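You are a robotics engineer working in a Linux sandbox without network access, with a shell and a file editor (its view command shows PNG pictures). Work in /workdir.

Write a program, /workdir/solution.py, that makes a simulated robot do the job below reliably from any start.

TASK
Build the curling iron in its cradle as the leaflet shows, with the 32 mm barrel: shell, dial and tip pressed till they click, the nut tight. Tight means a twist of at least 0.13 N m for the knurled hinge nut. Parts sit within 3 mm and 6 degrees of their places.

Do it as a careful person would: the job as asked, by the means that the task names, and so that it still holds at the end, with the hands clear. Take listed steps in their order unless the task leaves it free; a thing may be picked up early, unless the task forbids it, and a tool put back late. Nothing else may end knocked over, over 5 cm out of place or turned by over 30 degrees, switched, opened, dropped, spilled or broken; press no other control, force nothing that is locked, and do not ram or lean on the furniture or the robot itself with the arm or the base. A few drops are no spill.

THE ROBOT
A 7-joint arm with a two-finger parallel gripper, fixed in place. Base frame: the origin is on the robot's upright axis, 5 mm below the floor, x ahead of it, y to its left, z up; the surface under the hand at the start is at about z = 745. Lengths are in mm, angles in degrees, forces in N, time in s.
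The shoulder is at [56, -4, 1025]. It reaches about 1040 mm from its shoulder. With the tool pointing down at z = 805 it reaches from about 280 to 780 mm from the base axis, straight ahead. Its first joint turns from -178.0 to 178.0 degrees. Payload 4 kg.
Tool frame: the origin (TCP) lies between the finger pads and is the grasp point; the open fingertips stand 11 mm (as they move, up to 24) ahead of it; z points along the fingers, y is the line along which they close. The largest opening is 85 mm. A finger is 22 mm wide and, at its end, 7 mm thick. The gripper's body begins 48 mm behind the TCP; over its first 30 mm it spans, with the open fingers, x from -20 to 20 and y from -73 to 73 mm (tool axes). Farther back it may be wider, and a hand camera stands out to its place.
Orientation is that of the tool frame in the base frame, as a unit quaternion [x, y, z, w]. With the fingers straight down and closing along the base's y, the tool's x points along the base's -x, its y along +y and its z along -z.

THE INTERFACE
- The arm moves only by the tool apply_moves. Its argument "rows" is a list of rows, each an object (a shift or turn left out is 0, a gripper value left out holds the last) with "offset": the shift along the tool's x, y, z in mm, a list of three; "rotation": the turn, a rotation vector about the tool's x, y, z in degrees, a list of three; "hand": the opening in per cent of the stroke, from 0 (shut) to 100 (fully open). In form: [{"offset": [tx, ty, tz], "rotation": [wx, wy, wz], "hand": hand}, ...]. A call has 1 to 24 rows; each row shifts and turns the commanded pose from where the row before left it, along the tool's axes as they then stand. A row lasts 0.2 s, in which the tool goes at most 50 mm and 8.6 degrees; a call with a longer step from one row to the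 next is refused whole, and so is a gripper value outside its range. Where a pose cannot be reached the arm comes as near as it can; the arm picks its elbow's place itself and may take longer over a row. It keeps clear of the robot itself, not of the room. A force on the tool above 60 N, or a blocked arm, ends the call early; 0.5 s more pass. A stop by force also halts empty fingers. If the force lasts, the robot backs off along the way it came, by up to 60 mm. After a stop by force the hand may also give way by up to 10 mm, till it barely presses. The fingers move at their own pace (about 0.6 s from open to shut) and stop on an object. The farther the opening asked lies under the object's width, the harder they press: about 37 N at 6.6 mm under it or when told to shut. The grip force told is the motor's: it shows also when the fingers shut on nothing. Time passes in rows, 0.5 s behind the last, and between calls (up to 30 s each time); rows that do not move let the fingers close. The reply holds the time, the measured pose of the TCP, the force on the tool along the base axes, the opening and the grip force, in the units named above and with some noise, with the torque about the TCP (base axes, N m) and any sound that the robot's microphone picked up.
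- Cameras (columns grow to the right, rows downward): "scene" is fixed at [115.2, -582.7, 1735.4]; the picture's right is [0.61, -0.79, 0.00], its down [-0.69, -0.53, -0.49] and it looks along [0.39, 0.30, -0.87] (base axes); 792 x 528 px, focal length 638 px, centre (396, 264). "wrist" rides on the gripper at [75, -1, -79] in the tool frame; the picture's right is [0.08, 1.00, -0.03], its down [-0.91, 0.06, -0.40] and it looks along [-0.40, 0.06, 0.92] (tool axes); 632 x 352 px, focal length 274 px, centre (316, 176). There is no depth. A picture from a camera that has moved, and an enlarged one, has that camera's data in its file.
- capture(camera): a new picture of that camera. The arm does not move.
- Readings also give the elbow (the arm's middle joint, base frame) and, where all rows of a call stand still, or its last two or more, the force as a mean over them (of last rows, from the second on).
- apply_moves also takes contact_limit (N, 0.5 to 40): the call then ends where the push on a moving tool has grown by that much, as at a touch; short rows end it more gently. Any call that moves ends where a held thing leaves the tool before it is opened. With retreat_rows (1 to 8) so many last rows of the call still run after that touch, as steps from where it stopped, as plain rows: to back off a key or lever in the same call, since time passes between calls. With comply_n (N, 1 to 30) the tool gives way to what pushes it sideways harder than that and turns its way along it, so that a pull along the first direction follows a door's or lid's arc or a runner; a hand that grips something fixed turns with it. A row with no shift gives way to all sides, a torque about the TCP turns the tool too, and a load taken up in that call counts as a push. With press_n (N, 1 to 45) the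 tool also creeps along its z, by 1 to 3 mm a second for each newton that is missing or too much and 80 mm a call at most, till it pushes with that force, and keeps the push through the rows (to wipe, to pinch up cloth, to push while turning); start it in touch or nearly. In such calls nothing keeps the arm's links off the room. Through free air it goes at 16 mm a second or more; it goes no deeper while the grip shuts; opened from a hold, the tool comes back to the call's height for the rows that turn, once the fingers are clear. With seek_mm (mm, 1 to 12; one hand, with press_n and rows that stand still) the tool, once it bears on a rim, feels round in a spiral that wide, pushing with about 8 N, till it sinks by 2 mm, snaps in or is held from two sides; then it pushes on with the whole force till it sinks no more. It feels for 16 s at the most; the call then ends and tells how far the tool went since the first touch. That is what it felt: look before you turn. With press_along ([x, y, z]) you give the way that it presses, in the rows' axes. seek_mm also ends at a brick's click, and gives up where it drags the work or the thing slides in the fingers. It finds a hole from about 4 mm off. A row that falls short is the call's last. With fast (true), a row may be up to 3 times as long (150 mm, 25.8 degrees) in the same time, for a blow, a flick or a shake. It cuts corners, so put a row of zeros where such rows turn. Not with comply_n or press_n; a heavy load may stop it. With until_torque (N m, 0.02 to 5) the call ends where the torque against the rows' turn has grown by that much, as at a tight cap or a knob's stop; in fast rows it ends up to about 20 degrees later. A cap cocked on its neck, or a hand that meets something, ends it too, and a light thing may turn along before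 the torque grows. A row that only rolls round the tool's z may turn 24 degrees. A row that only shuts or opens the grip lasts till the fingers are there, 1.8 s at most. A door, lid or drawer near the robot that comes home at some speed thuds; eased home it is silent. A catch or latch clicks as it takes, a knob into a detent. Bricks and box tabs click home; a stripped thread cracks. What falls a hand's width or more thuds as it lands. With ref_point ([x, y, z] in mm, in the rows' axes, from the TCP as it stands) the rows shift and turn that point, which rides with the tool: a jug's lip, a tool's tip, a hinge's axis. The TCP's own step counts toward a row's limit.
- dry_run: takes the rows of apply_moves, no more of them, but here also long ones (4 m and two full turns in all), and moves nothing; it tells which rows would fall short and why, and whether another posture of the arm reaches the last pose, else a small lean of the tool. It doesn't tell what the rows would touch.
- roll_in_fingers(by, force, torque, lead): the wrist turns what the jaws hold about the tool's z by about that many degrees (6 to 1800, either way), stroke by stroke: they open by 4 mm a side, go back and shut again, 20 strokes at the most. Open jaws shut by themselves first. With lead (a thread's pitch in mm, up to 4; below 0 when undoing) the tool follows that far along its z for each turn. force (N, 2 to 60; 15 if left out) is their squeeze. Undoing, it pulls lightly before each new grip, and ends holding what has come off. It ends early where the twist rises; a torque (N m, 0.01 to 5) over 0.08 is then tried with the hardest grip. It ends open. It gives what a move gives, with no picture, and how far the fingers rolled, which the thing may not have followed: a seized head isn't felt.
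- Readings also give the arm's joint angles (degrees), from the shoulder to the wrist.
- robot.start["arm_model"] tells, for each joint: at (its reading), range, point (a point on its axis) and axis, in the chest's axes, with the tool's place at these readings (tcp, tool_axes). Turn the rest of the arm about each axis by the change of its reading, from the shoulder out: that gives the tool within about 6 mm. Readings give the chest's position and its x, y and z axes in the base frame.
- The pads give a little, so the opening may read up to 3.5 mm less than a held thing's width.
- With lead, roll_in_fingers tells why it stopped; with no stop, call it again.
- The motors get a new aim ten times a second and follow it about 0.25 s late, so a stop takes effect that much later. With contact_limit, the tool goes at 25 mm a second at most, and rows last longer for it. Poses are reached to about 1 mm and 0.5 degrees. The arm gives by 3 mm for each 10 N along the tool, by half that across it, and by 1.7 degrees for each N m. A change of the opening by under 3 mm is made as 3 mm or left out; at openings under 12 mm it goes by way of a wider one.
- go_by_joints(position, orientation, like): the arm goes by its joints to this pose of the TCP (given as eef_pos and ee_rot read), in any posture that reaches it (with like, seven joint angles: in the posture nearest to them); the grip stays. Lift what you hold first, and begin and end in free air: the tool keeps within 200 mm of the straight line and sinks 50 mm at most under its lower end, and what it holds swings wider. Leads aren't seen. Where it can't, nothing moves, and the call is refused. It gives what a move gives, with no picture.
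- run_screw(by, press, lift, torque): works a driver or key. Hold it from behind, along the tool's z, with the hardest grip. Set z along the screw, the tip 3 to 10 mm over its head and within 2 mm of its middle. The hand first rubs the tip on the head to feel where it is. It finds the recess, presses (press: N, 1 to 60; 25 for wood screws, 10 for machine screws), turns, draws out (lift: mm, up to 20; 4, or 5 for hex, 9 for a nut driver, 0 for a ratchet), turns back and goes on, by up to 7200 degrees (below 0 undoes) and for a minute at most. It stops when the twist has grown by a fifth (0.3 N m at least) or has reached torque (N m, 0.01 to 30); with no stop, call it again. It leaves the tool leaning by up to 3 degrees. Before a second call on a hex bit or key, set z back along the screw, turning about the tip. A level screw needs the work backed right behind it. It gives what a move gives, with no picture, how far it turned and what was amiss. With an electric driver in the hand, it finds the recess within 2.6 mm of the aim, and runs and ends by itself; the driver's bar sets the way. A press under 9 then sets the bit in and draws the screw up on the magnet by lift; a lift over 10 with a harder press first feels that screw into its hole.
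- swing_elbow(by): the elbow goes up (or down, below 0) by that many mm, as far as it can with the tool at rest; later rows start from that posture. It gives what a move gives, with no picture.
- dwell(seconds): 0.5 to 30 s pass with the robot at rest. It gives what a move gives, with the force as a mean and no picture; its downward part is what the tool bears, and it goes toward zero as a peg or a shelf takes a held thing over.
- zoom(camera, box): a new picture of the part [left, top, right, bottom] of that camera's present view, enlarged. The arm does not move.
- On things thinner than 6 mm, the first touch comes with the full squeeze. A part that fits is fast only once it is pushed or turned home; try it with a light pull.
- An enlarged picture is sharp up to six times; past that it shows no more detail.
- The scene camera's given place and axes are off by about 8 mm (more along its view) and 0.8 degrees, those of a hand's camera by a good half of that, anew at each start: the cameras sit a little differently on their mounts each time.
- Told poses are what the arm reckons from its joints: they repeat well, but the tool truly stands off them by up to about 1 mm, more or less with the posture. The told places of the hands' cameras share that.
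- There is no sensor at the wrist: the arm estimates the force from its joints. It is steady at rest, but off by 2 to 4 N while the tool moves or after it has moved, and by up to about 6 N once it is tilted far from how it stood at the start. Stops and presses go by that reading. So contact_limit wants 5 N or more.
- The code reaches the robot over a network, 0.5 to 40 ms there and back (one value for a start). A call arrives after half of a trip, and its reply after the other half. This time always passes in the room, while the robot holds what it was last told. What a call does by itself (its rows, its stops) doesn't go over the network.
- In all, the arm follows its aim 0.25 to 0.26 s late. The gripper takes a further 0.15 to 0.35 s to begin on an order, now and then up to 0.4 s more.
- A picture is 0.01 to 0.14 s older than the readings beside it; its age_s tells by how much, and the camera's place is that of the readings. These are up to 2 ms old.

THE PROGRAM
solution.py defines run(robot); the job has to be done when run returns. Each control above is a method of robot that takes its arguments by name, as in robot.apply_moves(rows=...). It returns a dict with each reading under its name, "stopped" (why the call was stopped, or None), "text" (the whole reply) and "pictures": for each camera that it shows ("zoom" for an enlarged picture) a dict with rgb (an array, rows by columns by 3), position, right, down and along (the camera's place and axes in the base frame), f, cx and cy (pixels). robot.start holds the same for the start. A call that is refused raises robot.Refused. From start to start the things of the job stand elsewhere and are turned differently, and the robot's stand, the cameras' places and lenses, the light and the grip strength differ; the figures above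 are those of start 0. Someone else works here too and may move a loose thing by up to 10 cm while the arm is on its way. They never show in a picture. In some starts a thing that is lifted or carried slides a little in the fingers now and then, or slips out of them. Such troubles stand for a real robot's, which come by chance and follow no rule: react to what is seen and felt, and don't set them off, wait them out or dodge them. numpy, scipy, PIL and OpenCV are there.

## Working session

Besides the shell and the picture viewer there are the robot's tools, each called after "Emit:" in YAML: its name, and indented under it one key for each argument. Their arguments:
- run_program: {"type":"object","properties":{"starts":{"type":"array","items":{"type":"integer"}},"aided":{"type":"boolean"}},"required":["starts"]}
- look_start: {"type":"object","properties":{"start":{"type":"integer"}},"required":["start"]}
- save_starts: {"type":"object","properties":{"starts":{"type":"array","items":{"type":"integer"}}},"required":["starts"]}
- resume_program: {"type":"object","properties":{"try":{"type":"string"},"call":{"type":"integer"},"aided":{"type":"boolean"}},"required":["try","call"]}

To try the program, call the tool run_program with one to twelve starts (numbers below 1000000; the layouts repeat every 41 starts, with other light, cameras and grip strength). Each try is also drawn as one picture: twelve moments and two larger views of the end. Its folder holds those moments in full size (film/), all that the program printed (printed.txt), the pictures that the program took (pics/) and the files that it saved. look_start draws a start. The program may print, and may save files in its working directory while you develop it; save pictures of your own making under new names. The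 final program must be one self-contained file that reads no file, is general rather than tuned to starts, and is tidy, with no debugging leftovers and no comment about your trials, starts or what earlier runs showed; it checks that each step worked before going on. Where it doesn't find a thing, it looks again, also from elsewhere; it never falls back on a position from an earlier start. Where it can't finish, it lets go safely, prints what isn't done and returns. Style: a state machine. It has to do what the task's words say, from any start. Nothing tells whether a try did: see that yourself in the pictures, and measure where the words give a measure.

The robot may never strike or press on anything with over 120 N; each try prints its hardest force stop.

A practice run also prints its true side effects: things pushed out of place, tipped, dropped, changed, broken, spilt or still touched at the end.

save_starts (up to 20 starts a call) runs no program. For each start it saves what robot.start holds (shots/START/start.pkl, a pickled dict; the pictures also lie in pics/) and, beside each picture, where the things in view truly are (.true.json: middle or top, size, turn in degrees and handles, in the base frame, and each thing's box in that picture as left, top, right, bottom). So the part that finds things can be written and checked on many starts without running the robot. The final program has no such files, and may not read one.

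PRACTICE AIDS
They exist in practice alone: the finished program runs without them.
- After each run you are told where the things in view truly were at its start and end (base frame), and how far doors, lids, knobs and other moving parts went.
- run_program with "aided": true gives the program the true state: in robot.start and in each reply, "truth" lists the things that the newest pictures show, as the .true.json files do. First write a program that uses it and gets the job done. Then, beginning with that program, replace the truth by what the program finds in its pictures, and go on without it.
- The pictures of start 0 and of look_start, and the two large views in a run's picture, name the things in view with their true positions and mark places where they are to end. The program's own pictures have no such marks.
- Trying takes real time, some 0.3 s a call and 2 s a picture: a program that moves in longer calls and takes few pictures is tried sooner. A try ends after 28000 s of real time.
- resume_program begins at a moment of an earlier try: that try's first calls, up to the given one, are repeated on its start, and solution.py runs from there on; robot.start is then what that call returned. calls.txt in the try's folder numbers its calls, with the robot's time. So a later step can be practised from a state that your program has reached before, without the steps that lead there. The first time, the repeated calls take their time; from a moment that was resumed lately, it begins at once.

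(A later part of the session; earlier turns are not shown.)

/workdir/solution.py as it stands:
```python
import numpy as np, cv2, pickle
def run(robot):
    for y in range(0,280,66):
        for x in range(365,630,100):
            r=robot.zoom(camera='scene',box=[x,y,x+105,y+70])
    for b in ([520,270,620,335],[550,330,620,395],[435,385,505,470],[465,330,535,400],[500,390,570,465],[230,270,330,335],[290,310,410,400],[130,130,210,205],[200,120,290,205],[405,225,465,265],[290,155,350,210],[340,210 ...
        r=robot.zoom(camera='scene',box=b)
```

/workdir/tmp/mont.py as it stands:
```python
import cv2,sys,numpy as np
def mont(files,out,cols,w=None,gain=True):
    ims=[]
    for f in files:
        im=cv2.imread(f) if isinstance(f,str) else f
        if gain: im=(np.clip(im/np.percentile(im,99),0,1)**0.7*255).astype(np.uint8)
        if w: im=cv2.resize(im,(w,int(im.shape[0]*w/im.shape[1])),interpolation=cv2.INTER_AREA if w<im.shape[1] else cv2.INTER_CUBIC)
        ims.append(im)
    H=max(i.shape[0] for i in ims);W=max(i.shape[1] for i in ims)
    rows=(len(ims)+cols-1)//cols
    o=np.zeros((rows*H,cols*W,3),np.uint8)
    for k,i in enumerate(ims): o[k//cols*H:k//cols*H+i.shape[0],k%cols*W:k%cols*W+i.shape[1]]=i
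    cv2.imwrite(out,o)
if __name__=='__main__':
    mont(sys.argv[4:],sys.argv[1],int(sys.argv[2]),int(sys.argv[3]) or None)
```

```bash
cd /workdir; cat > tmp/tab2.py <<'E'
import json,pickle,numpy as np
for s in range(20):
    d=pickle.load(open(f'shots/{s}/start.pkl','rb'))
    T={}
    for c in ('scene','wrist'):
        for t in json.load(open(f'shots/{s}/pics/000_{c}.true.json'))['things']: T[t['name']]=t
    o=np.array(d['arm_model']['point'][0][:2])
    print(s,d['chest position'],d['chest axes'][0],d['arm_model']['point'][0],' '.join(f"{n.split()[0][:3]}{n.split()[-1][:3]}:{np.linalg.norm(np.array(t['centre'][:2])-o):.0f}" for n,t in T.items() if n not in('leaflet','thin barrel','thick barrel')))
E
python3 tmp/tab2.py; python3 tmp/mont.py tmp/c.png 3 0 $(for i in 1 2 3 4 5 6 7 8 9 10 11 12; do echo shots/$i/pics/000_wrist.png; done)
```

```text
0 [0.1, -0.0, 1024.8] [1.0, 0.0, 0.0] [60.0, 0.0, -128.4] lowshe:800 medbar:538 conboa:618 corswi:648 powbut:662 irocla:398 uppshe:699 headia:580 knunut:528 cootip:435
1 [-0.0, -0.2, 1024.8] [1.0, 0.0005, 0.0] [60.0, 0.0, -128.4] lowshe:721 medbar:537 conboa:567 corswi:455 powbut:360 irocla:336 uppshe:783 headia:370 knunut:533 cootip:393
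2 [0.0, 0.1, 1024.7] [1.0, 0.0004, 0.0] [60.0, 0.0, -128.4] lowshe:390 medbar:552 conboa:465 corswi:596 powbut:641 irocla:249 uppshe:642 headia:405 knunut:562 cootip:533
3 [-0.1, 0.0, 1024.7] [1.0, -0.0002, 0.0] [60.0, 0.0, -128.4] lowshe:767 medbar:576 conboa:572 corswi:370 powbut:469 irocla:395 uppshe:692 headia:301 knunut:532 cootip:544
4 [0.1, -0.1, 1024.8] [1.0, 0.0001, 0.0] [60.0, 0.0, -128.4] lowshe:658 medbar:483 conboa:731 corswi:644 powbut:440 irocla:363 uppshe:813 headia:689 knunut:402 cootip:310
5 [0.0, 0.2, 1024.7] [1.0, 0.0, 0.0] [60.0, 0.0, -128.4] lowshe:873 medbar:481 conboa:598 corswi:766 powbut:338 irocla:417 uppshe:694 headia:550 knunut:366 cootip:291
6 [0.0, -0.0, 1024.8] [1.0, -0.0001, 0.0] [60.0, 0.0, -128.4] lowshe:843 medbar:489 conboa:675 corswi:612 powbut:718 irocla:257 uppshe:433 headia:309 knunut:420 cootip:472
7 [-0.0, 0.0, 1024.9] [1.0, 0.0005, 0.0] [60.0, 0.0, -128.4] lowshe:632 medbar:493 conboa:570 corswi:672 powbut:630 irocla:425 uppshe:777 headia:326 knunut:299 cootip:374
8 [0.2, 0.0, 1024.6] [1.0, 0.0005, 0.0] [60.0, 0.0, -128.4] lowshe:864 medbar:609 conboa:518 corswi:713 powbut:374 irocla:398 uppshe:725 headia:411 knunut:631 cootip:657
9 [0.1, -0.1, 1024.6] [1.0, -0.0003, 0.0] [60.0, 0.0, -128.4] lowshe:797 medbar:603 conboa:561 corswi:450 powbut:496 irocla:367 uppshe:659 headia:628 knunut:424 cootip:560
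10 [-0.0, -0.1, 1024.8] [1.0, -0.0004, 0.0] [60.0, 0.0, -128.4] lowshe:848 medbar:665 conboa:574 corswi:480 powbut:675 irocla:459 uppshe:716 headia:445 knunut:688 cootip:607
11 [-0.0, 0.2, 1024.9] [1.0, 0.0002, 0.0] [60.0, 0.0, -128.4] lowshe:762 medbar:505 conboa:639 corswi:650 powbut:298 irocla:363 uppshe:634 headia:294 knunut:495 cootip:429
12 [-0.0, 0.0, 1024.9] [1.0, 0.0002, 0.0] [60.0, 0.0, -128.4] lowshe:636 medbar:582 conboa:572 corswi:692 powbut:532 irocla:420 uppshe:816 headia:281 knunut:345 cootip:527
13 [-0.1, -0.1, 1024.8] [1.0, -0.0005, 0.0] [60.0, 0.0, -128.4] lowshe:660 medbar:515 conboa:603 corswi:431 powbut:563 irocla:307 uppshe:696 headia:343 knunut:830 cootip:399
14 [-0.1, 0.0, 1024.8] [1.0, -0.0002, 0.0] [60.0, 0.0, -128.4] lowshe:609 medbar:504 conboa:450 corswi:558 powbut:536 irocla:351 uppshe:568 headia:499 knunut:365 cootip:497
15 [0.0, 0.0, 1024.7] [1.0, -0.0005, 0.0] [60.0, 0.0, -128.4] lowshe:794 medbar:641 conboa:552 corswi:434 powbut:554 irocla:398 uppshe:658 headia:477 knunut:647 cootip:567
16 [0.1, 0.1, 1024.8] [1.0, -0.0001, 0.0] [60.0, 0.0, -128.4] lowshe:694 medbar:632 conboa:531 corswi:337 powbut:415 irocla:441 uppshe:804 headia:356 knunut:454 cootip:543
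17 [-0.0, 0.1, 1024.8] [1.0, 0.0, 0.0] [60.0, 0.0, -128.4] lowshe:662 medbar:544 conboa:778 corswi:550 powbut:314 irocla:376 uppshe:482 headia:572 knunut:344 cootip:380
18 [0.2, 0.0, 1024.9] [1.0, -0.0004, 0.0] [60.0, 0.0, -128.4] lowshe:785 medbar:648 conboa:500 corswi:436 powbut:465 irocla:424 uppshe:653 headia:577 knunut:534 cootip:630
19 [-0.1, 0.1, 1024.6] [1.0, 0.0, 0.0] [60.0, 0.0, -128.4] lowshe:829 medbar:459 conboa:635 corswi:468 powbut:302 irocla:257 uppshe:452 headia:455 knunut:617 cootip:396
```

View /workdir/tmp/c.png

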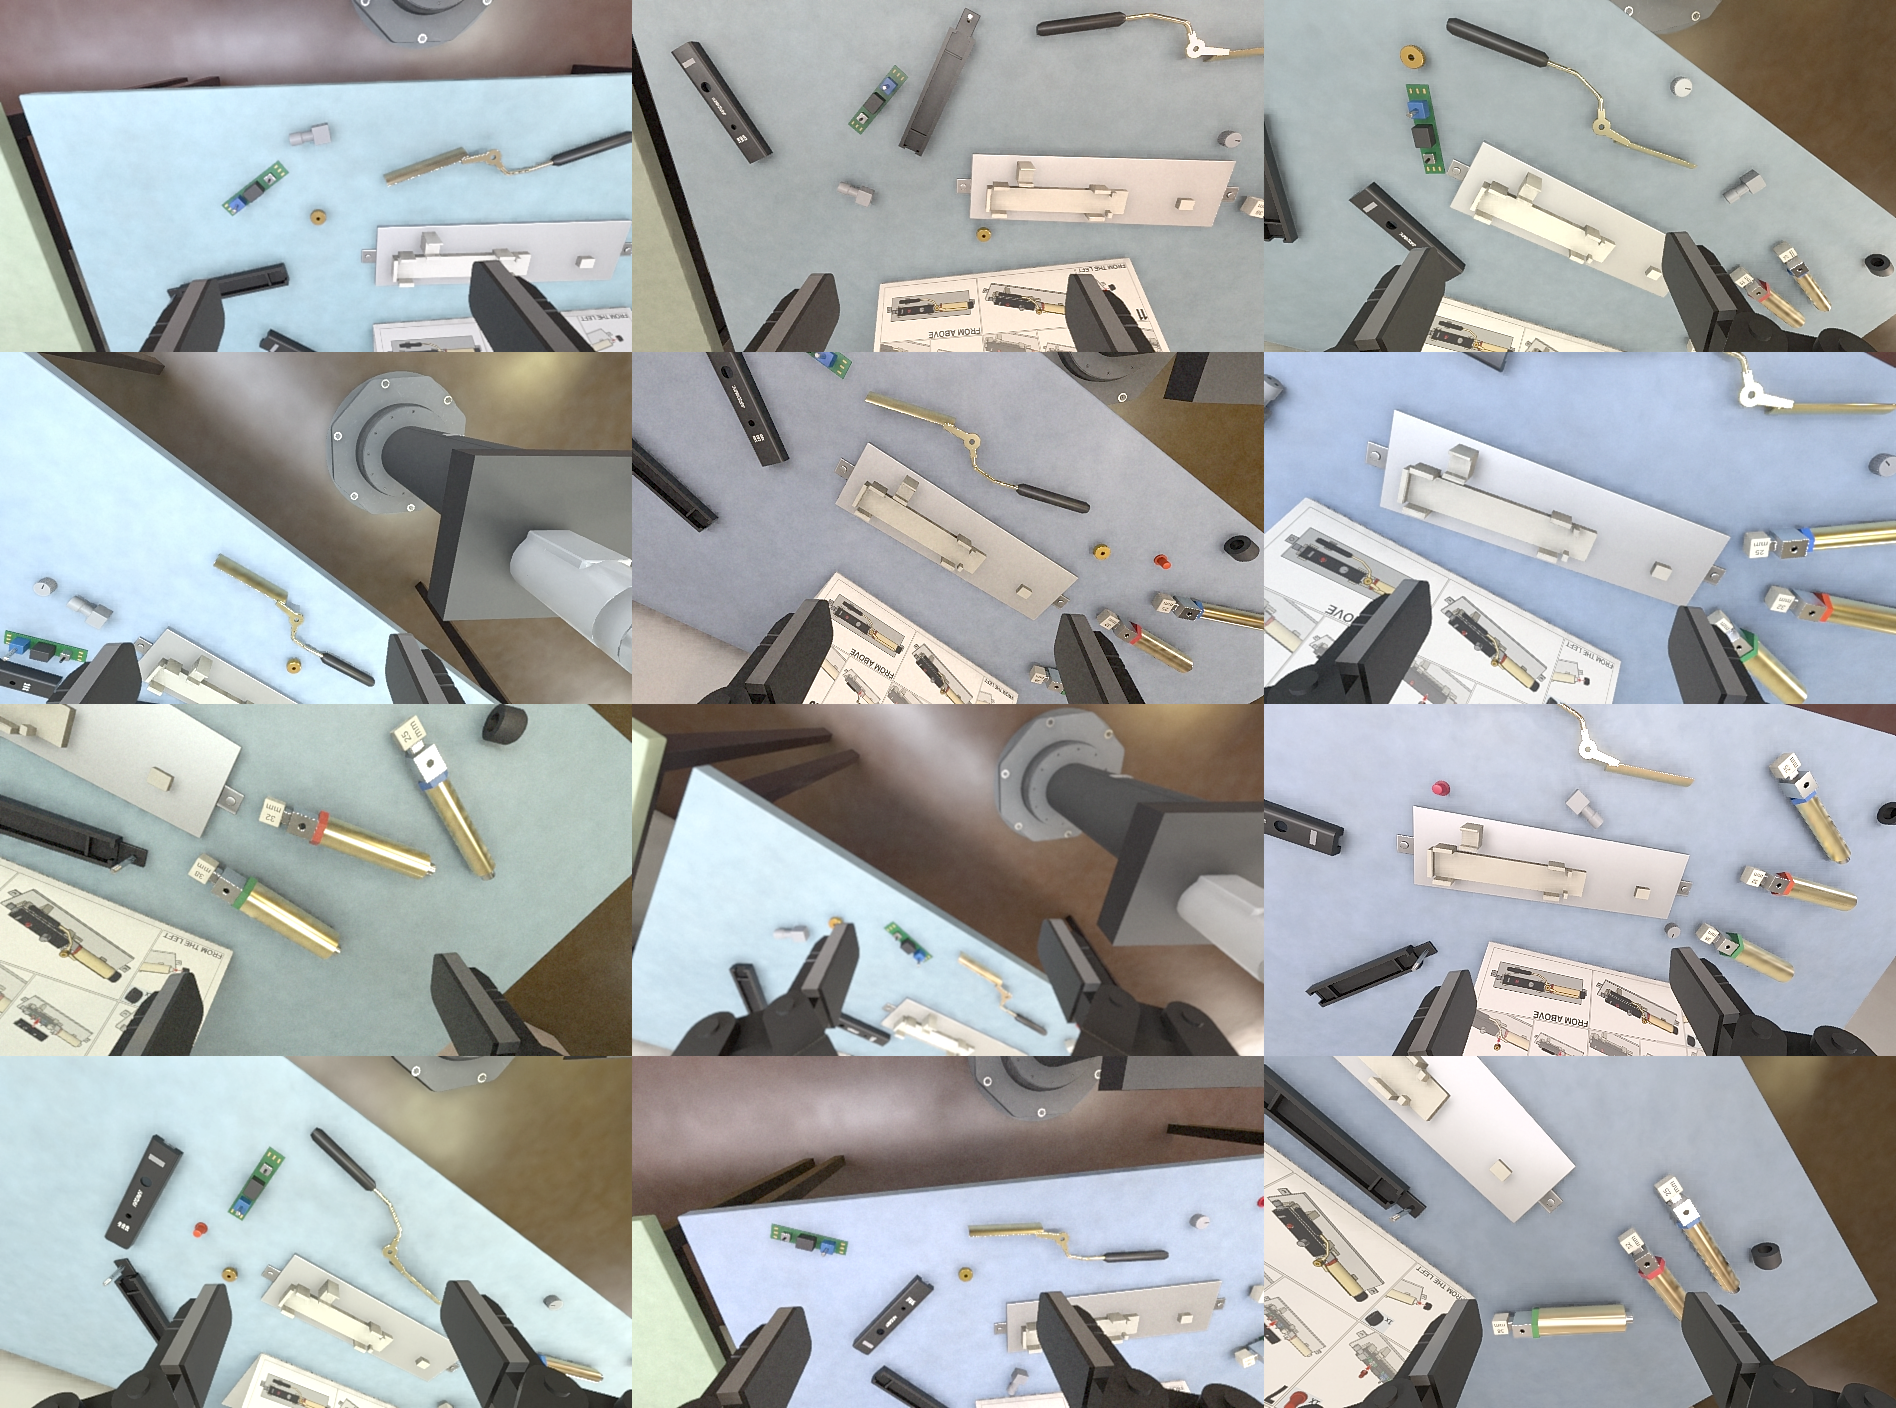

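```bash
cd /workdir; mkdir -p src; cat > src/base.py <<'E'
import numpy as np, cv2, time, pickle
from scipy.spatial.transform import Rotation as Rot

def rot(v):
    return Rot.from_rotvec(np.asarray(v, float), degrees=True).as_matrix()
def rotvec(R):
    return Rot.from_matrix(R).as_rotvec(degrees=True)
def pose(p=(0, 0, 0), R=None):
    T = np.eye(4); T[:3, 3] = p
    if R is not None: T[:3, :3] = R
    return T
def flat(x, y, z, yaw):
    return pose((x, y, z), rot((0, 0, yaw)))
def inv(T):
    return pose(-T[:3, :3].T @ T[:3, 3], T[:3, :3].T)
def apply(T, P):
    return np.asarray(P, float) @ T[:3, :3].T + T[:3, 3]
def down(p, yaw, pitch=0, roll=0):
    return pose(p, rot((0, 0, yaw)) @ rot((180, 0, 0)) @ rot((0, pitch, 0)) @ rot((roll, 0, 0)))
def wrap(a):
    return (a + 180) % 360 - 180

class Kin:
    def __init__(self, start):
        m = start['arm_model']
        self.q0 = np.array(m['at']); self.range = np.array(m['range'])
        C = pose(start['chest position'], np.array(start['chest axes']).T)
        self.point = apply(C, m['point']); self.axis = np.array(m['axis']) @ C[:3, :3].T
        self.axis /= np.linalg.norm(self.axis, axis=1)[:, None]
        self.T0 = C @ pose(m['tcp'], Rot.from_matrix(np.array(m['tool_axes']).T).as_matrix())
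    def fk(self, q):
        T = np.eye(4); P = []; A = []
        for p, a, d in zip(self.point, self.axis, np.radians(q - self.q0)):
            P.append(apply(T, p)); A.append(T[:3, :3] @ a)
            R = cv2.Rodrigues(a * d)[0]
            T = T @ pose(p - R @ p, R)
        return T @ self.T0, np.array(P), np.array(A)
    def ik(self, T, q):
        q = np.array(q, float)
        for _ in range(80):
            F, P, A = self.fk(q)
            e = np.r_[T[:3, 3] - F[:3, 3], 300 * cv2.Rodrigues(T[:3, :3] @ F[:3, :3].T)[0].ravel()]
            if np.linalg.norm(e) < .05: return q
            J = np.vstack([np.cross(A, F[:3, 3] - P).T, 300 * A.T])
            W = np.array([1, 1, .2, 1, 1, 1, 1.])
            dq = W * (J.T @ np.linalg.solve((J * W) @ J.T + 25 * np.eye(6), e))
            q += np.degrees(dq) * min(1, .4 / np.abs(dq).max())
        return None
    def seed(self, T):
        w = T[:3, 3] - 310 * T[:3, 2]
        az = np.degrees(np.arctan2(w[1], w[0] - 60))
        yaw = np.degrees(np.arctan2(T[1, 0], T[0, 0]))
        return np.array([az, 35, 0, 70, 0, 75, wrap(yaw - az)])

class Arm:
    def __init__(self, robot):
        self.robot = robot; self.r = robot.start; self.kin = Kin(robot.start); self.log = []; self.n=0
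    def call(self, name, **kw):
        t = time.time()
        r = getattr(self.robot, name)(**kw)
        self.dt = time.time() - t; self.n+=1
        if 'eef_pos' in r: self.r = r
        return r
    @property
    def T(self):
        return pose(self.r['eef_pos'], Rot.from_quat(self.r['ee_rot']).as_matrix())
    def show(self, tag=''):
        r = self.r
        print(self.n,tag, 't', r['clock'], 'dt %.1f' % self.dt, r['eef_pos'], r['ee_rot'], 'F', r['ft_force'], 'M', r['moment'], 'gap', r['finger_gap'], r['gripper_force'], r['joint angles'], r['stopped'], list(r.get('pictures', {})))
    def rows(self, A, B, step=45, turn=8, n=1):
        w = rotvec(A[:3, :3].T @ B[:3, :3]); d = B[:3, 3] - A[:3, 3]
        n = int(max(n, np.ceil(np.linalg.norm(d) / step), np.ceil(np.linalg.norm(w) / turn)))
        return [{'offset': ((A[:3, :3] @ rot(w * i / n)).T @ d / n).tolist(), 'rotation': (w / n).tolist()} for i in range(n)]
    def line(self, T, step=45, turn=8, rest=0, **kw):
        rows = self.rows(self.T, T, step, turn) + [{'offset':[0,0,0]}] * rest
        for i in range(0, len(rows), 24):
            r = self.call('apply_moves', rows=rows[i:i + 24], **kw)
            if r['stopped']: break
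        return r
    def jump(self, T):
        q = self.kin.ik(T, self.kin.seed(T))
        return self.call('go_by_joints', position=T[:3, 3].tolist(), orientation=Rot.from_matrix(T[:3, :3]).as_quat().tolist(), like=q.tolist())
    def snap(self, box=None, tag=''):
        r = self.call('capture', camera='wrist') if box is None else self.call('zoom', camera='wrist', box=[int(b) for b in box])
        p = dict(list(r['pictures'].values())[0]); p['T'] = self.T; p['gap'] = self.r['finger_gap']; p['tag'] = tag; p['q']=self.r['joint angles']; p['truth']=r.get('truth')
        self.log.append(p)
        return r
E
cat > tmp/e1.py <<'E'
def run(robot):
    a=Arm(robot)
    T=down((480,-190,1000),180)
    r=a.line(T);a.show('line');print(r['text']);print(r.keys())
    r=a.call('dwell',seconds=0.5);a.show('dwell');print(r['text'])
    r=a.snap();a.show('cap');print(r['text']);print(r.keys())
    r=a.snap([158,88,474,264]);a.show('zoom');print(r['text']);print(r.keys(),{k:(v if k!='rgb' else v.shape) for k,v in r['pictures']['zoom'].items()})
    r=a.snap([0,0,632,352]);print({k:(v if k!='rgb' else v.shape) for k,v in r['pictures']['zoom'].items()})
    r=a.snap([200,50,400,300]);print({k:(v if k!='rgb' else v.shape) for k,v in r['pictures']['zoom'].items()})
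    for i in range(3):
        a.call('apply_moves',rows=[{}]);a.show('zero')
    for yaw in (80,-100):
        T=down((540,-190,900),yaw)
        print(a.call('dry_run',rows=a.rows(a.T,T))['text'])
        r=a.jump(T);a.show('jump');print(r['text'])
        a.call('dwell',seconds=0.5);a.show('dwell')
        a.line(T);a.show('line')
        a.line(T);a.show('line')
        a.snap()
    for h in (50,30,15,0,100):
        r=a.call('apply_moves',rows=[{'hand':h}]);a.show('hand%d'%h);a.snap()
    print(r['text'])
    for i in range(4):
        a.call('apply_moves',rows=[{'offset':[0.3,0,0]}]);a.show('small')
    T=down((279,-845,900),0)
    print(a.call('dry_run',rows=[{'offset':[600,0,0]}]))
    pickle.dump(a.log,open('log.pkl','wb'))
E
cat src/base.py tmp/e1.py > solution.py
```

```text
(no output)
```

Emit:
run_program:
  starts: [0]
  aided: true

```text
start 0: the program ran to its end; ended at 35 s after 36 calls; force stops 0; side effects: none; picture: runs/004_start0/film.png
truly, at the start (base frame, mm): lower handle shell middle [649.0, -542.0, 769.0], turned -119.0 degrees; medium barrel middle [582.0, 131.0, 761.0], turned 78.0 degrees; control board middle [417.0, -504.0, 763.0], turned -121.0 degrees; cord swivel middle [647.0, -274.0, 754.0], turned 130.0 degrees; power button middle [549.0, -446.0, 754.0], turned 54.0 degrees; iron clamp middle [392.0, -220.0, 758.0], turned -77.0 degrees; upper handle shell middle [498.0, -545.0, 753.0], turned -114.0 degrees; heat dial middle [640.0, 15.0, 752.0], turned 147.0 degrees; knurled hinge nut middle [487.0, 310.0, 752.0], turned 162.0 degrees; cool tip middle [453.0, 186.0, 760.0], turned -147.0 degrees; thin barrel middle [526.0, 175.0, 760.0], turned 82.0 degrees
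truly, at the end (base frame, mm): lower handle shell middle [649.0, -542.0, 769.0], turned -119.0 degrees; medium barrel middle [582.0, 131.0, 761.0], turned 78.0 degrees; control board middle [417.0, -504.0, 763.0], turned -121.0 degrees; cord swivel middle [647.0, -274.0, 754.0], turned 130.0 degrees; power button middle [549.0, -446.0, 754.0], turned 54.0 degrees; iron clamp middle [392.0, -220.0, 758.0], turned -77.0 degrees; upper handle shell middle [498.0, -545.0, 753.0], turned -114.0 degrees; heat dial middle [640.0, 15.0, 752.0], turned 147.0 degrees; knurled hinge nut middle [487.0, 310.0, 752.0], turned 162.0 degrees; cool tip middle [453.0, 186.0, 760.0], turned -147.0 degrees; leaflet middle [846.0, -236.0, 877.0], turned -104.0 degrees; thin barrel middle [526.0, 175.0, 760.0], turned 82.0 degrees; thick barrel middle [729.0, 180.0, 764.0], turned 119.0 degrees
.0] gap 85.1 0.0 [-22.8, 35.9, -1.5, 84.0, 0.8, 60.5, -78.3] None []
35 small t 35.0 dt 0.3 [540.5, -190.9, 899.9] [-0.646, 0.763, 0.003, 0.0] F [0.1, 1.5, 0.9] M [-0.25, 0.16, 0.0] gap 85.1 0.1 [-22.8, 35.9, -1.5, 84.0, 0.8, 60.5, -78.3] None []
{'stopped': None, 'text': 'would fall short: row 1 (row 1: joint 4 at its end (1 is at the shoulder); short by 205.0 mm and 0.0 degrees; no clear posture reaches the last pose from here)', 'would fall short': 'row 1 (row 1: joint 4 at its end (1 is at the shoulder); short by 205.0 mm and 0.0 degrees; no clear posture reaches the last pose from here)', 'truth': [{'name': 'lower handle shell', 'centre': [649.0, -542.0, 769.0], 'size': [198.0, 36.0, 49.0], 'yaw': -119.0, 'tilt': 0, 'foot_top_z': [745.0, 794.0]}, {'name': 'medium barrel', 'centre': [582.0, 131.0, 761.0], 'size': [33.0, 38.0, 197.0], 'yaw': 78.0, 'tilt': 90, 'foot_top_z': [744.0, 778.0]}, {'name':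 'control board', 'centre': [417.0, -504.0, 763.0], 'size': [109.0, 24.0, 36.0], 'yaw': -121.0, 'tilt': 0, 'foot_top_z': [745.0, 781.0]}, {'name': 'cord swivel', 'centre': [647.0, -274.0, 754.0], 'size': [52.0, 24.0, 18.0], 'yaw': 130.0, 'tilt': 1, 'foot_top_z': [744.0, 763.0]}, {'name': 'power button', 'centre': [549.0, -446.0, 754.0], 'size': [17.0, 17.0, 19.0], 'yaw': 54.0, 'tilt': 0, 'foot_top_z': [745.0, 764.0]}, {'name': 'iron clamp', 'centre': [392.0, -220.0, 758.0], 'size': [320.0, 72.0, 27.0], 'yaw': -77.0, 'tilt': 0, 'foot_top_z': [745.0, 772.0]}, {'name': 'upper handle shell', 'centre': [498.0, -545.0, 753.0], 'size': [170.0, 36.0, 17.0], 'yaw': -114.0, 'tilt': 0, 'foot_top_z': [745.0, 762.0]}, {'name': 'heat dial', 'centre': [640.0, 15.0, 752.0], 'size': [22.0, 22.0, 14.0], 'yaw': 147.0, 'tilt': 0, 'foot_top_z': [745.0, 759.0]}, {'name': 'knurled hinge nut', 'centre': [487.0, 310.0, 752.0], 'size': [22.0, 22.0, 14.0], 'yaw': 162.0, 'tilt': 0, 'foot_top_z': [745.0, 759.0]}, {'name': 'cool tip', 'centre': [453.0, 186.0, 760.0], 'size': [31.0, 31.0, 26.0], 'yaw': -147.0, 'tilt': 90, 'foot_top_z': [745.0, 776.0]}, {'name': 'leaflet', 'centre': [846.0, -236.0, 877.0], 'size': [420.0, 193.0, 265.0], 'yaw': -104.0, 'tilt': 0, 'foot_top_z': [745.0, 1010.0]}, {'name': 'thin barrel', 'centre': [526.0, 175.0, 760.0], 'size': [30.0, 30.0, 197.0], 'yaw': 82.0, 'tilt': 90, 'foot_top_z': [744.0, 775.0]}, {'name': 'thick barrel', 'centre': [729.0, 180.0, 764.0], 'size': [39.0, 45.0, 197.0], 'yaw': 119.0, 'tilt': 90, 'foot_top_z': [744.0, 784.0]}], 'pictures': {}}
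```

```bash
cd /workdir; R=$(ls -d runs/* | tail -1); ls $R $R/pics; cut -c1-700 $R/printed.txt; head -20 $R/calls.txt
```

```text
runs/004_start0:
calls.txt
film
film.png
log.pkl
pics
printed.txt
solution.py

runs/004_start0/pics:
000_scene.json
000_scene.png
000_wrist.json
000_wrist.png
003_wrist.json
003_wrist.png
004_zoom.json
004_zoom.png
005_zoom.json
005_zoom.png
006_zoom.json
006_zoom.png
017_wrist.json
017_wrist.png
024_wrist.json
024_wrist.png
026_wrist.json
026_wrist.png
029_wrist.json
029_wrist.png
031_wrist.json
031_wrist.png
033_wrist.json
033_wrist.png
035_wrist.json
035_wrist.png
1 line t 2.1 dt 0.8 [480.2, -190.1, 1000.4] [0.0, 1.0, 0.0, 0.0] F [-0.4, 1.8, 1.6] M [-0.45, 0.09, 0.01] gap 85.1 0.1 [-63.4, 40.9, -72.1, 84.7, 39.0, 82.5, 170.4] None []
clock: 2.1
eef_pos: [480.2, -190.1, 1000.4]
ee_rot: [0.0, 1.0, 0.0, 0.0]
ft_force: [-0.4, 1.8, 1.6]
moment: [-0.45, 0.09, 0.01]
finger_gap: 85.1
gripper_force: 0.1
joint angles: [-63.4, 40.9, -72.1, 84.7, 39.0, 82.5, 170.4]
elbow: [173.1, -246.9, 1346.9]
joints allow a turn about the tool's z of: [360.0, -30.0]
chest position: [0.1, -0.0, 1024.8]
chest axes: [[1.0, 0.0, 0.0], [0.0, 1.0, 0.0], [0.0, 0.0, 1.0]]
dict_keys(['stopped', 'text', 'clock', 'eef_pos', 'ee_rot', 'ft_force', 'moment', 'finger_gap', 'gripper_force', 'joint angles', 'elbow', "joints allow a turn about the tool's z of", 'chest position', 'chest axes', 'truth', 'pictures'])
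2 dwell t 3.1 dt 0.4 [480.2, -190.1, 1000.5] [0.0, 1.0, 0.0, 0.001] F [-0.5, 1.9, 1.7] M [-0.45, 0.09, 0.01] gap 85.1 0.0 [-63.4, 40.9, -72.1, 84.7, 39.0, 82.5, 170.4] None []
clock: 3.1
eef_pos: [480.2, -190.1, 1000.5]
ee_rot: [0.0, 1.0, 0.0, 0.001]
ft_force: [-0.5, 1.9, 1.7]
mean force: [-0.44, 1.89, 1.69]
moment: [-0.45, 0.09, 0.01]
finger_gap: 85.1
gripper_force: 0.0
joint angles: [-63.4, 40.9, -72.1, 84.7, 39.0, 82.5, 170.4]
elbow: [173.1, -246.9, 1346.9]
chest position: [0.1, -0.0, 1024.8]
chest axes: [[1.0, 0.0, 0.0], [0.0, 1.0, 0.0], [0.0, 0.0, 1.0]]
3 cap t 3.1 dt 0.3 [480.2, -190.1, 1000.5] [0.0, 1.0, 0.0, 0.001] F [-0.5, 1.9, 1.7] M [-0.45, 0.09, 0.01] gap 85.1 0.0 [-63.4, 40.9, -72.1, 84.7, 39.0, 82.5, 170.4] None []
taken
dict_keys(['stopped', 'text', 'taken', 'truth', 'pictures'])
4 zoom t 3.1 dt 0.3 [480.2, -190.1, 1000.5] [0.0, 1.0, 0.0, 0.001] F [-0.5, 1.9, 1.7] M [-0.45, 0.09, 0.01] gap 85.1 0.0 [-63.4, 40.9, -72.1, 84.7, 39.0, 82.5, 170.4] None []
2.00 times; it has an f, cx and cy of its own
dict_keys(['stopped', 'text', '2.00 times; it has an f, cx and cy of its own', 'truth', 'pictures']) {'position': array([ 404.3, -190.7, 1079.5]), 'right': array([-0.084 ,  0.9961,  0.0291]), 'down': array([0.9132, 0.0652, 0.4022]), 'along': array([ 0.3987,  0.0603, -0.915 ]), 'f': 548.2, 'cx': 316.0, 'cy': 176.0, 'age_s': 0.048, 'rgb': (352, 632, 3)}
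{'position': array([ 404.3, -190.7, 1079.5]), 'right': array([-0.084 ,  0.9961,  0.0291]), 'down': array([0.9132, 0.0652, 0.4022]), 'along': array([ 0.3987,  0.0603, -0.915 ]), 'f': 274.1, 'cx': 316.0, 'cy': 176.0, 'age_s': 0.044, 'rgb': (352, 632, 3)}
{'position': array([ 404.3, -190.7, 1079.5]), 'right': array([-0.084 ,  0.9961,  0.0291]), 'down': array([0.9132, 0.0652, 0.4022]), 'along': array([ 0.3987,  0.0603, -0.915 ]), 'f': 385.9, 'cx': 338.5, 'cy': 177.4, 'age_s': 0.031, 'rgb': (352, 632, 3)}
7 zero t 4.7 dt 0.5 [480.2, -190.1, 1000.4] [0.0, 1.0, 0.0, 0.001] F [-0.5, 2.0, 1.6] M [-0.47, 0.09, 0.01] gap 85.1 0.1 [-63.4, 40.9, -72.1, 84.7, 39.0, 82.5, 170.4] None []
8 zero t 5.4 dt 0.3 [480.2, -190.1, 1000.4] [0.0, 1.0, 0.0, 0.001] F [-0.5, 2.0, 1.8] M [-0.47, 0.09, 0.01] gap 85.1 0.0 [-63.4, 40.9, -72.1, 84.7, 39.0, 82.5, 170.4] None []
9 zero t 6.2 dt 0.4 [480.2, -190.1, 1000.4] [0.0, 1.0, 0.0, 0.001] F [-0.5, 1.9, 1.7] M [-0.46, 0.09, 0.01] gap 85.1 0.1 [-63.4, 40.9, -72.1, 84.7, 39.0, 82.5, 170.4] None []
every row is in reach
11 jump t 10.5 dt 1.6 [540.2, -190.2, 899.5] [0.767, 0.642, -0.001, -0.001] F [-0.9, 1.1, 1.1] M [-0.35, -0.12, -0.01] gap 85.1 0.0 [-22.7, 35.7, -1.6, 84.5, 1.1, 60.0, 100.7] None []
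clock: 10.5
eef_pos: [540.2, -190.2, 899.5]
ee_rot: [0.767, 0.642, -0.001, -0.001]
ft_force: [-0.9, 1.1, 1.1]
moment: [-0.35, -0.12, -0.01]
finger_gap: 85.1
gripper_force: 0.0
joint angles: [-22.7, 35.7, -1.6, 84.5, 1.1, 60.0, 100.7]
elbow: [284.0, -100.0, 1367.0]
chest position: [0.1, -0.0, 1024.8]
chest axes: [[1.0, 0.0, 0.0], [0.0, 1.0, 0.0], [0.0, 0.0, 1.0]]
12 dwell t 11.5 dt 0.5 [540.1, -190.2, 899.5] [0.767, 0.642, -0.001, -0.001] F [-0.7, 0.9, 1.2] M [-0.33, -0.1, -0.02] gap 85.1 0.1 [-22.7, 35.6, -1.6, 84.5, 1.1, 60.0, 100.8] None []
13 line t 12.2 dt 0.3 [540.0, -190.3, 901.0] [0.767, 0.642, -0.001, -0.001] F [0.0, 1.2, 0.4] M [-0.32, 0.02, 0.03] gap 85.1 0.2 [-22.7, 35.6, -1.6, 84.4, 1.1, 60.1, 100.8] None []
14 line t 13.0 dt 0.3 [540.1, -190.0, 899.6] [0.764, 0.645, 0.002, 0.003] F [0.9, 1.8, 1.0] M [-0.3, 0.24, -0.12] gap 85.1 0.1 [-22.9, 35.3, -1.8, 85.1, 1.1, 59.2, 101.1] None []
would fall short: row 17, 18, 19, 20, 21, 22, 23 (row 17: joint 6, 7 at its end (1 is at the shoulder); short by 1.0 mm and 5.0 degrees; another posture of the arm reaches the last pose)
17 jump t 22.8 dt 3.8 [539.8, -190.1, 900.1] [-0.643, 0.766, -0.001, 0.0] F [0.9, 1.6, 0.4] M [-0.44, 0.21, 0.06] gap 85.1 0.1 [-22.5, 35.5, -1.3, 84.8, 1.0, 59.7, -79.1] None []
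clock: 22.8
eef_pos: [539.8, -190.1, 900.1]
ee_rot: [-0.643, 0.766, -0.001, 0.0]
ft_force: [0.9, 1.6, 0.4]
moment: [-0.44, 0.21, 0.06]
finger_gap: 85.1
gripper_force: 0.1
joint angles: [-22.5, 35.5, -1.3, 84.8, 1.0, 59.7, -79.1]
elbow: [283.0, -97.9, 1367.9]
chest position: [0.1, -0.0, 1024.8]
chest axes: [[1.0, 0.0, 0.0], [0.0, 1.0, 0.0], [0.0, 0.0, 1.0]]
18 dwell t 23.8 dt 0.6 [539.8, -190.1, 899.9] [-0.642, 0.767, -0.001, 0.0] F [0.9, 1.7, 0.4] M [-0.45, 0.22, 0.05] gap 85.1 0.0 [-22.5, 35.5, -1.3, 84.8, 1.0, 59.7, -79.1] None []
19 line t 24.5 dt 0.3 [539.8, -190.1, 900.0] [-0.642, 0.767, -0.001, 0.0] F [1.0, 1.6, 0.4] M [-0.43, 0.23, 0.05] gap 85.1 0.0 [-22.5, 35.5, -1.3, 84.8, 1.0, 59.7, -79.1] None []
20 line t 25.2 dt 0.3 [540.5, -189.5, 899.8] [-0.645, 0.764, 0.003, 0.0] F [0.2, 0.9, 1.4] M [-0.24, 0.09, 0.01] gap 85.1 0.0 [-22.7, 35.8, -1.5, 84.1, 0.8, 60.4, -78.5] None []
22 hand50 t 26.9 dt 0.6 [540.6, -189.5, 899.9] [-0.646, 0.763, 0.003, 0.0] F [0.1, 0.9, 1.2] M [-0.24, 0.07, 0.0] gap 42.9 0.1 [-22.7, 35.8, -1.5, 84.1, 0.8, 60.4, -78.5] None []
24 hand30 t 28.2 dt 0.6 [540.6, -189.5, 899.9] [-0.646, 0.763, 0.003, 0.0] F [0.2, 0.9, 1.3] M [-0.24, 0.09, 0.0] gap 25.5 0.1 [-22.7, 35.8, -1.5, 84.1, 0.8, 60.4, -78.5] None []
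26 hand15 t 29.4 dt 0.4 [540.6, -189.5, 899.9] [-0.646, 0.763, 0.003, 0.0] F [0.3, 0.9, 1.3] M [-0.22, 0.11, 0.0] gap 12.9 0.0 [-22.7, 35.8, -1.5, 84.1, 0.8, 60.4, -78.5] None []
28 hand0 t 30.5 dt 0.5 [540.6, -189.5, 899.9] [-0.646, 0.763, 0.003, 0.0] F [0.2, 1.0, 1.3] M [-0.24, 0.1, 0.0] gap 0.0 30.1 [-22.7, 35.8, -1.5, 84.1, 0.8, 60.4, -78.5] None []
30 hand100 t 32.0 dt 0.6 [540.6, -189.5, 899.9] [-0.646, 0.763, 0.003, 0.0] F [0.2, 0.9, 1.3] M [-0.23, 0.09, 0.01] gap 85.1 0.0 [-22.7, 35.8, -1.5, 84.1, 0.8, 60.4, -78.5] None []
clock: 32.0
eef_pos: [540.6, -189.5, 899.9]
ee_rot: [-0.646, 0.763, 0.003, 0.0]
ft_force: [0.2, 0.9, 1.3]
mean force: [0.18, 0.92, 1.29]
moment: [-0.23, 0.09, 0.01]
finger_gap: 85.1
gripper_force: 0.0
joint angles: [-22.7, 35.8, -1.5, 84.1, 0.8, 60.4, -78.5]
elbow: [285.0, -99.9, 1366.1]
joints allow a turn about the tool's z of: [140.0, -300.0]
chest position: [0.1, -0.0, 1024.8]
chest axes: [[1.0, 0.0, 0.0], [0.0, 1.0, 0.0], [0.0, 0.0, 1.0]]
32 small t 32.8 dt 0.3 [540.6, -189.5, 899.9] [-0.646, 0.763, 0.003, 0.0] F [0.1, 0.8, 1.3] M [-0.22, 0.07, 0.0] gap 85.1 0.2 [-22.7, 35.8, -1.5, 84.1, 0.8, 60.4, -78.5] None []
33 small t 33.5 dt 0.3 [539.7, -190.2, 899.9] [-0.645, 0.764, 0.003, 0.0] F [0.4, 1.9, 0.5] M [-0.31, 0.13, 0.06] gap 85.1 0.2 [-22.8, 35.8, -1.5, 84.2, 0.8, 60.4, -78.4] None []
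34 small t 34.2 dt 0.4 [540.5, -191.0, 899.9] [-0.645, 0.764, 0.003, 0.0] F [0.1, 1.6, 1.0] M [-0.26, 0.16, 0.0] gap 85.1 0.0 [-22.8, 35.9, -1.5, 84.0, 0.8, 60.5, -78.3] None []
35 small t 35.0 dt 0.3 [540.5, -190.9, 899.9] [-0.646, 0.763, 0.003, 0.0] F [0.1, 1.5, 0.9] M [-0.25, 0.16, 0.0] gap 85.1 0.1 [-22.8, 35.9, -1.5, 84.0, 0.8, 60.5, -78.3] None []
{'stopped': None, 'text': 'would fall short: row 1 (row 1: joint 4 at its end (1 is at the shoulder); short by 205.0 mm and 0.0 degrees; no clear posture reaches the last pose from here)', 'would fall short': 'row 1 (row 1: joint 4 at its end (1 is at the shoulder); short by 205.0 mm and 0.0 degrees; no clear posture reaches the last pose from here)', 'truth': [{'name': 'lower handle shell', 'centre': [649.0, -542.0, 769.0], 'size': [198.0, 36.0, 49.0], 'yaw': -119.0, 'tilt': 0, 'foot_top_z': [745.0, 794.0]}, {'name': 'medium barrel', 'centre': [582.0, 131.0, 761.0], 'size': [33.0, 38.0, 197.0], 'yaw': 78.0, 'tilt': 90, 'foot_top_z': [744.0, 778.0]}, {'name': 'control board', 'centre': [417.
1 2.1 s apply_moves
2 3.1 s dwell
3 3.1 s capture
4 3.2 s zoom
5 3.2 s zoom
6 3.2 s zoom
7 4.7 s apply_moves
8 5.4 s apply_moves
9 6.2 s apply_moves
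10 6.2 s dry_run
11 10.5 s go_by_joints
12 11.5 s dwell
13 12.2 s apply_moves
14 13.0 s apply_moves
15 13.0 s capture
16 13.0 s dry_run
17 22.8 s go_by_joints
18 23.8 s dwell
19 24.5 s apply_moves
20 25.2 s apply_moves
```

```bash
cd /workdir; cat > tmp/e2.py <<'E'
def run(robot):
    a=Arm(robot)
    T=down((540,-190,900),80)
    a.jump(T)
    C=T.copy()
    def mv(d,n=1,rest=0,**kw):
        nonlocal C
        a.call('apply_moves',rows=[{'offset':(C[:3,:3].T@np.array(d)/n).tolist()}]*n+[{}]*rest,**kw)
        C[:3,3]+=d
        print(d,n,rest,kw,'err',np.round(a.T[:3,3]-C[:3,3],1),np.round(rotvec(a.T[:3,:3]@C[:3,:3].T),1),a.r['ft_force'],a.r['clock'])
    for i in range(8): mv([0.3,0,0])
    for i in range(6): mv([-0.3,0,0])
    for i in range(6): mv([0,0.3,0])
    for i in range(6): mv([0,0,-1])
    for i in range(4): mv([0,0,-5],5)
    for i in range(3):
        mv([0,0,20],2); mv([0,0,-20],10)
    for i in range(3):
        mv([0,0,20],2); mv([0,0,-20],2,contact_limit=8)
    mv([0,0,0],1,5)
    for i in range(3):
        mv([0.1,0,0],1,5)
E
cat src/base.py tmp/e2.py > solution.py
```

```text
(no output)
```

Emit:
run_program:
  starts: [0]

```text
start 0: the program ran to its end; ended at 53 s after 47 calls; force stops 0; side effects: none; picture: runs/005_start0/film.png
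truly, at the start (base frame, mm): lower handle shell middle [649.0, -542.0, 769.0], turned -119.0 degrees; medium barrel middle [582.0, 131.0, 761.0], turned 78.0 degrees; control board middle [417.0, -504.0, 763.0], turned -121.0 degrees; cord swivel middle [647.0, -274.0, 754.0], turned 130.0 degrees; power button middle [549.0, -446.0, 754.0], turned 54.0 degrees; iron clamp middle [392.0, -220.0, 758.0], turned -77.0 degrees; upper handle shell middle [498.0, -545.0, 753.0], turned -114.0 degrees; heat dial middle [640.0, 15.0, 752.0], turned 147.0 degrees; knurled hinge nut middle [487.0, 310.0, 752.0], turned 162.0 degrees; cool tip middle [453.0, 186.0, 760.0], turned -147.0 degrees; thin barrel middle [526.0, 175.0, 760.0], turned 82.0 degrees
truly, at the end (base frame, mm): lower handle shell middle [649.0, -542.0, 769.0], turned -119.0 degrees; medium barrel middle [582.0, 131.0, 761.0], turned 78.0 degrees; control board middle [417.0, -504.0, 763.0], turned -121.0 degrees; cord swivel middle [647.0, -274.0, 754.0], turned 130.0 degrees; power button middle [549.0, -446.0, 754.0], turned 54.0 degrees; iron clamp middle [392.0, -220.0, 758.0], turned -77.0 degrees; upper handle shell middle [498.0, -545.0, 753.0], turned -114.0 degrees; heat dial middle [640.0, 15.0, 752.0], turned 147.0 degrees; knurled hinge nut middle [487.0, 310.0, 752.0], turned 162.0 degrees; cool tip middle [453.0, 186.0, 760.0], turned -147.0 degrees; leaflet middle [846.0, -236.0, 877.0], turned -104.0 degrees; thin barrel middle [526.0, 175.0, 760.0], turned 82.0 degrees; thick barrel middle [729.0, 180.0, 764.0], turned 119.0 degrees
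 -0.1 -0.1] [0.3, 0.5, 0.1] 14.8
[0, 0.3, 0] 1 0 {} err [-0.3 -0.1 -0.1] [ 0.2 -0.1 -0.1] [0.4, 0.4, 0.1] 15.6
[0, 0.3, 0] 1 0 {} err [-0.4 -0.4 -0.2] [ 0.2 -0.1 -0.1] [0.4, 0.4, 0.1] 16.3
[0, 0.3, 0] 1 0 {} err [-0.4 -0.7 -0.2] [ 0.1 -0.1 -0.1] [0.3, 0.6, 0.2] 17.0
[0, 0.3, 0] 1 0 {} err [-0.3  0.1  0. ] [ 0.1 -0.1 -0.1] [0.4, 0.7, 1.3] 17.7
[0, 0.3, 0] 1 0 {} err [-0.3 -0.2  0. ] [ 0.1 -0.1 -0.1] [0.5, 0.7, 1.3] 18.5
[0, 0, -1] 1 0 {} err [-0.1  0.2 -0.1] [ 0.2 -0.1 -0.1] [0.5, 1.7, 1.3] 19.2
[0, 0, -1] 1 0 {} err [-0.1  0.1 -0.2] [ 0.2 -0.1 -0.1] [-0.1, 0.6, 1.4] 19.9
[0, 0, -1] 1 0 {} err [-0.4  0.1 -0.4] [ 0.1 -0.1 -0.1] [0.1, 1.1, 1.9] 20.6
[0, 0, -1] 1 0 {} err [-0.3  0.1 -0.3] [ 0.2 -0.1 -0.1] [0.3, 1.2, 1.8] 21.4
[0, 0, -1] 1 0 {} err [-0.3  0.1  0.7] [ 0.2 -0.1 -0.1] [0.4, 1.2, 1.9] 22.1
[0, 0, -1] 1 0 {} err [-0.4  0.1  0.5] [ 0.2 -0.1 -0.1] [0.3, 1.6, 1.9] 22.8
[0, 0, -5] 5 0 {} err [-0.3  0.2  0. ] [ 0.2 -0.1 -0.1] [0.5, 1.6, 2.6] 24.3
[0, 0, -5] 5 0 {} err [-0.1  0.2  0.2] [ 0.2 -0.1 -0.1] [-0.6, 1.5, 2.6] 25.9
[0, 0, -5] 5 0 {} err [-0.2 -0.  -0.4] [ 0.2 -0.  -0.1] [0.8, 1.2, 2.7] 27.4
[0, 0, -5] 5 0 {} err [-0.1 -0.2 -0.5] [ 0.2 -0.  -0.1] [0.1, 1.4, 3.7] 28.9
[0, 0, 20] 2 0 {} err [-0.4  0.1 -0.2] [ 0.1 -0.1 -0.1] [0.3, 1.9, -0.7] 29.8
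[0, 0, -20] 10 0 {} err [ 0.   0.1 -0.3] [ 0.2 -0.  -0.1] [-0.4, 1.3, 3.1] 32.4
[0, 0, 20] 2 0 {} err [-0.6  0.3  0.4] [ 0.1 -0.1 -0.1] [-0.4, 1.6, -1.9] 33.3
[0, 0, -20] 10 0 {} err [-0.4  0.2  0.3] [ 0.2 -0.  -0.1] [0.7, 1.9, 1.8] 35.8
[0, 0, 20] 2 0 {} err [-0.2 -0.   0.1] [ 0.1 -0.1 -0.1] [-0.3, 1.8, -0.6] 36.7
[0, 0, -20] 10 0 {} err [ 0.1 -0.   0. ] [ 0.2 -0.  -0.1] [0.5, 1.3, 1.8] 39.2
[0, 0, 20] 2 0 {} err [-0.2 -0.   0.1] [ 0.1 -0.1 -0.1] [0.6, 1.0, 0.2] 40.2
[0, 0, -20] 2 0 {'contact_limit': 8} err [-0.2  0.2  0.2] [ 0.2 -0.1 -0.1] [-0.2, 1.5, 2.6] 41.5
[0, 0, 20] 2 0 {} err [-0.2  0.4  0.4] [ 0.2 -0.1 -0.1] [0.4, 1.0, 0.7] 42.4
[0, 0, -20] 2 0 {'contact_limit': 8} err [ 0.1  0.4 -0.3] [ 0.2 -0.  -0.1] [0.4, 0.9, 1.5] 43.7
[0, 0, 20] 2 0 {} err [-0.5  0.5  0.6] [ 0.2 -0.1 -0.1] [0.6, 1.0, -0.5] 44.7
[0, 0, -20] 2 0 {'contact_limit': 8} err [-0.6  0.1 -0.3] [ 0.2 -0.  -0.1] [0.7, 1.0, 2.1] 46.1
[0, 0, 0] 1 5 {} err [-0.4  0.1  0.1] [ 0.2 -0.1 -0.1] [0.6, 1.0, 1.5] 47.9
[0.1, 0, 0] 1 5 {} err [-0.5  0.1  0.1] [ 0.2 -0.1 -0.1] [0.7, 0.8, 1.4] 49.6
[0.1, 0, 0] 1 5 {} err [-0.6  0.1  0.1] [ 0.2 -0.1 -0.1] [0.7, 0.9, 1.6] 51.3
[0.1, 0, 0] 1 5 {} err [-0.7  0.1  0.1] [ 0.2 -0.1 -0.1] [0.6, 1.0, 1.5] 53.0
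```

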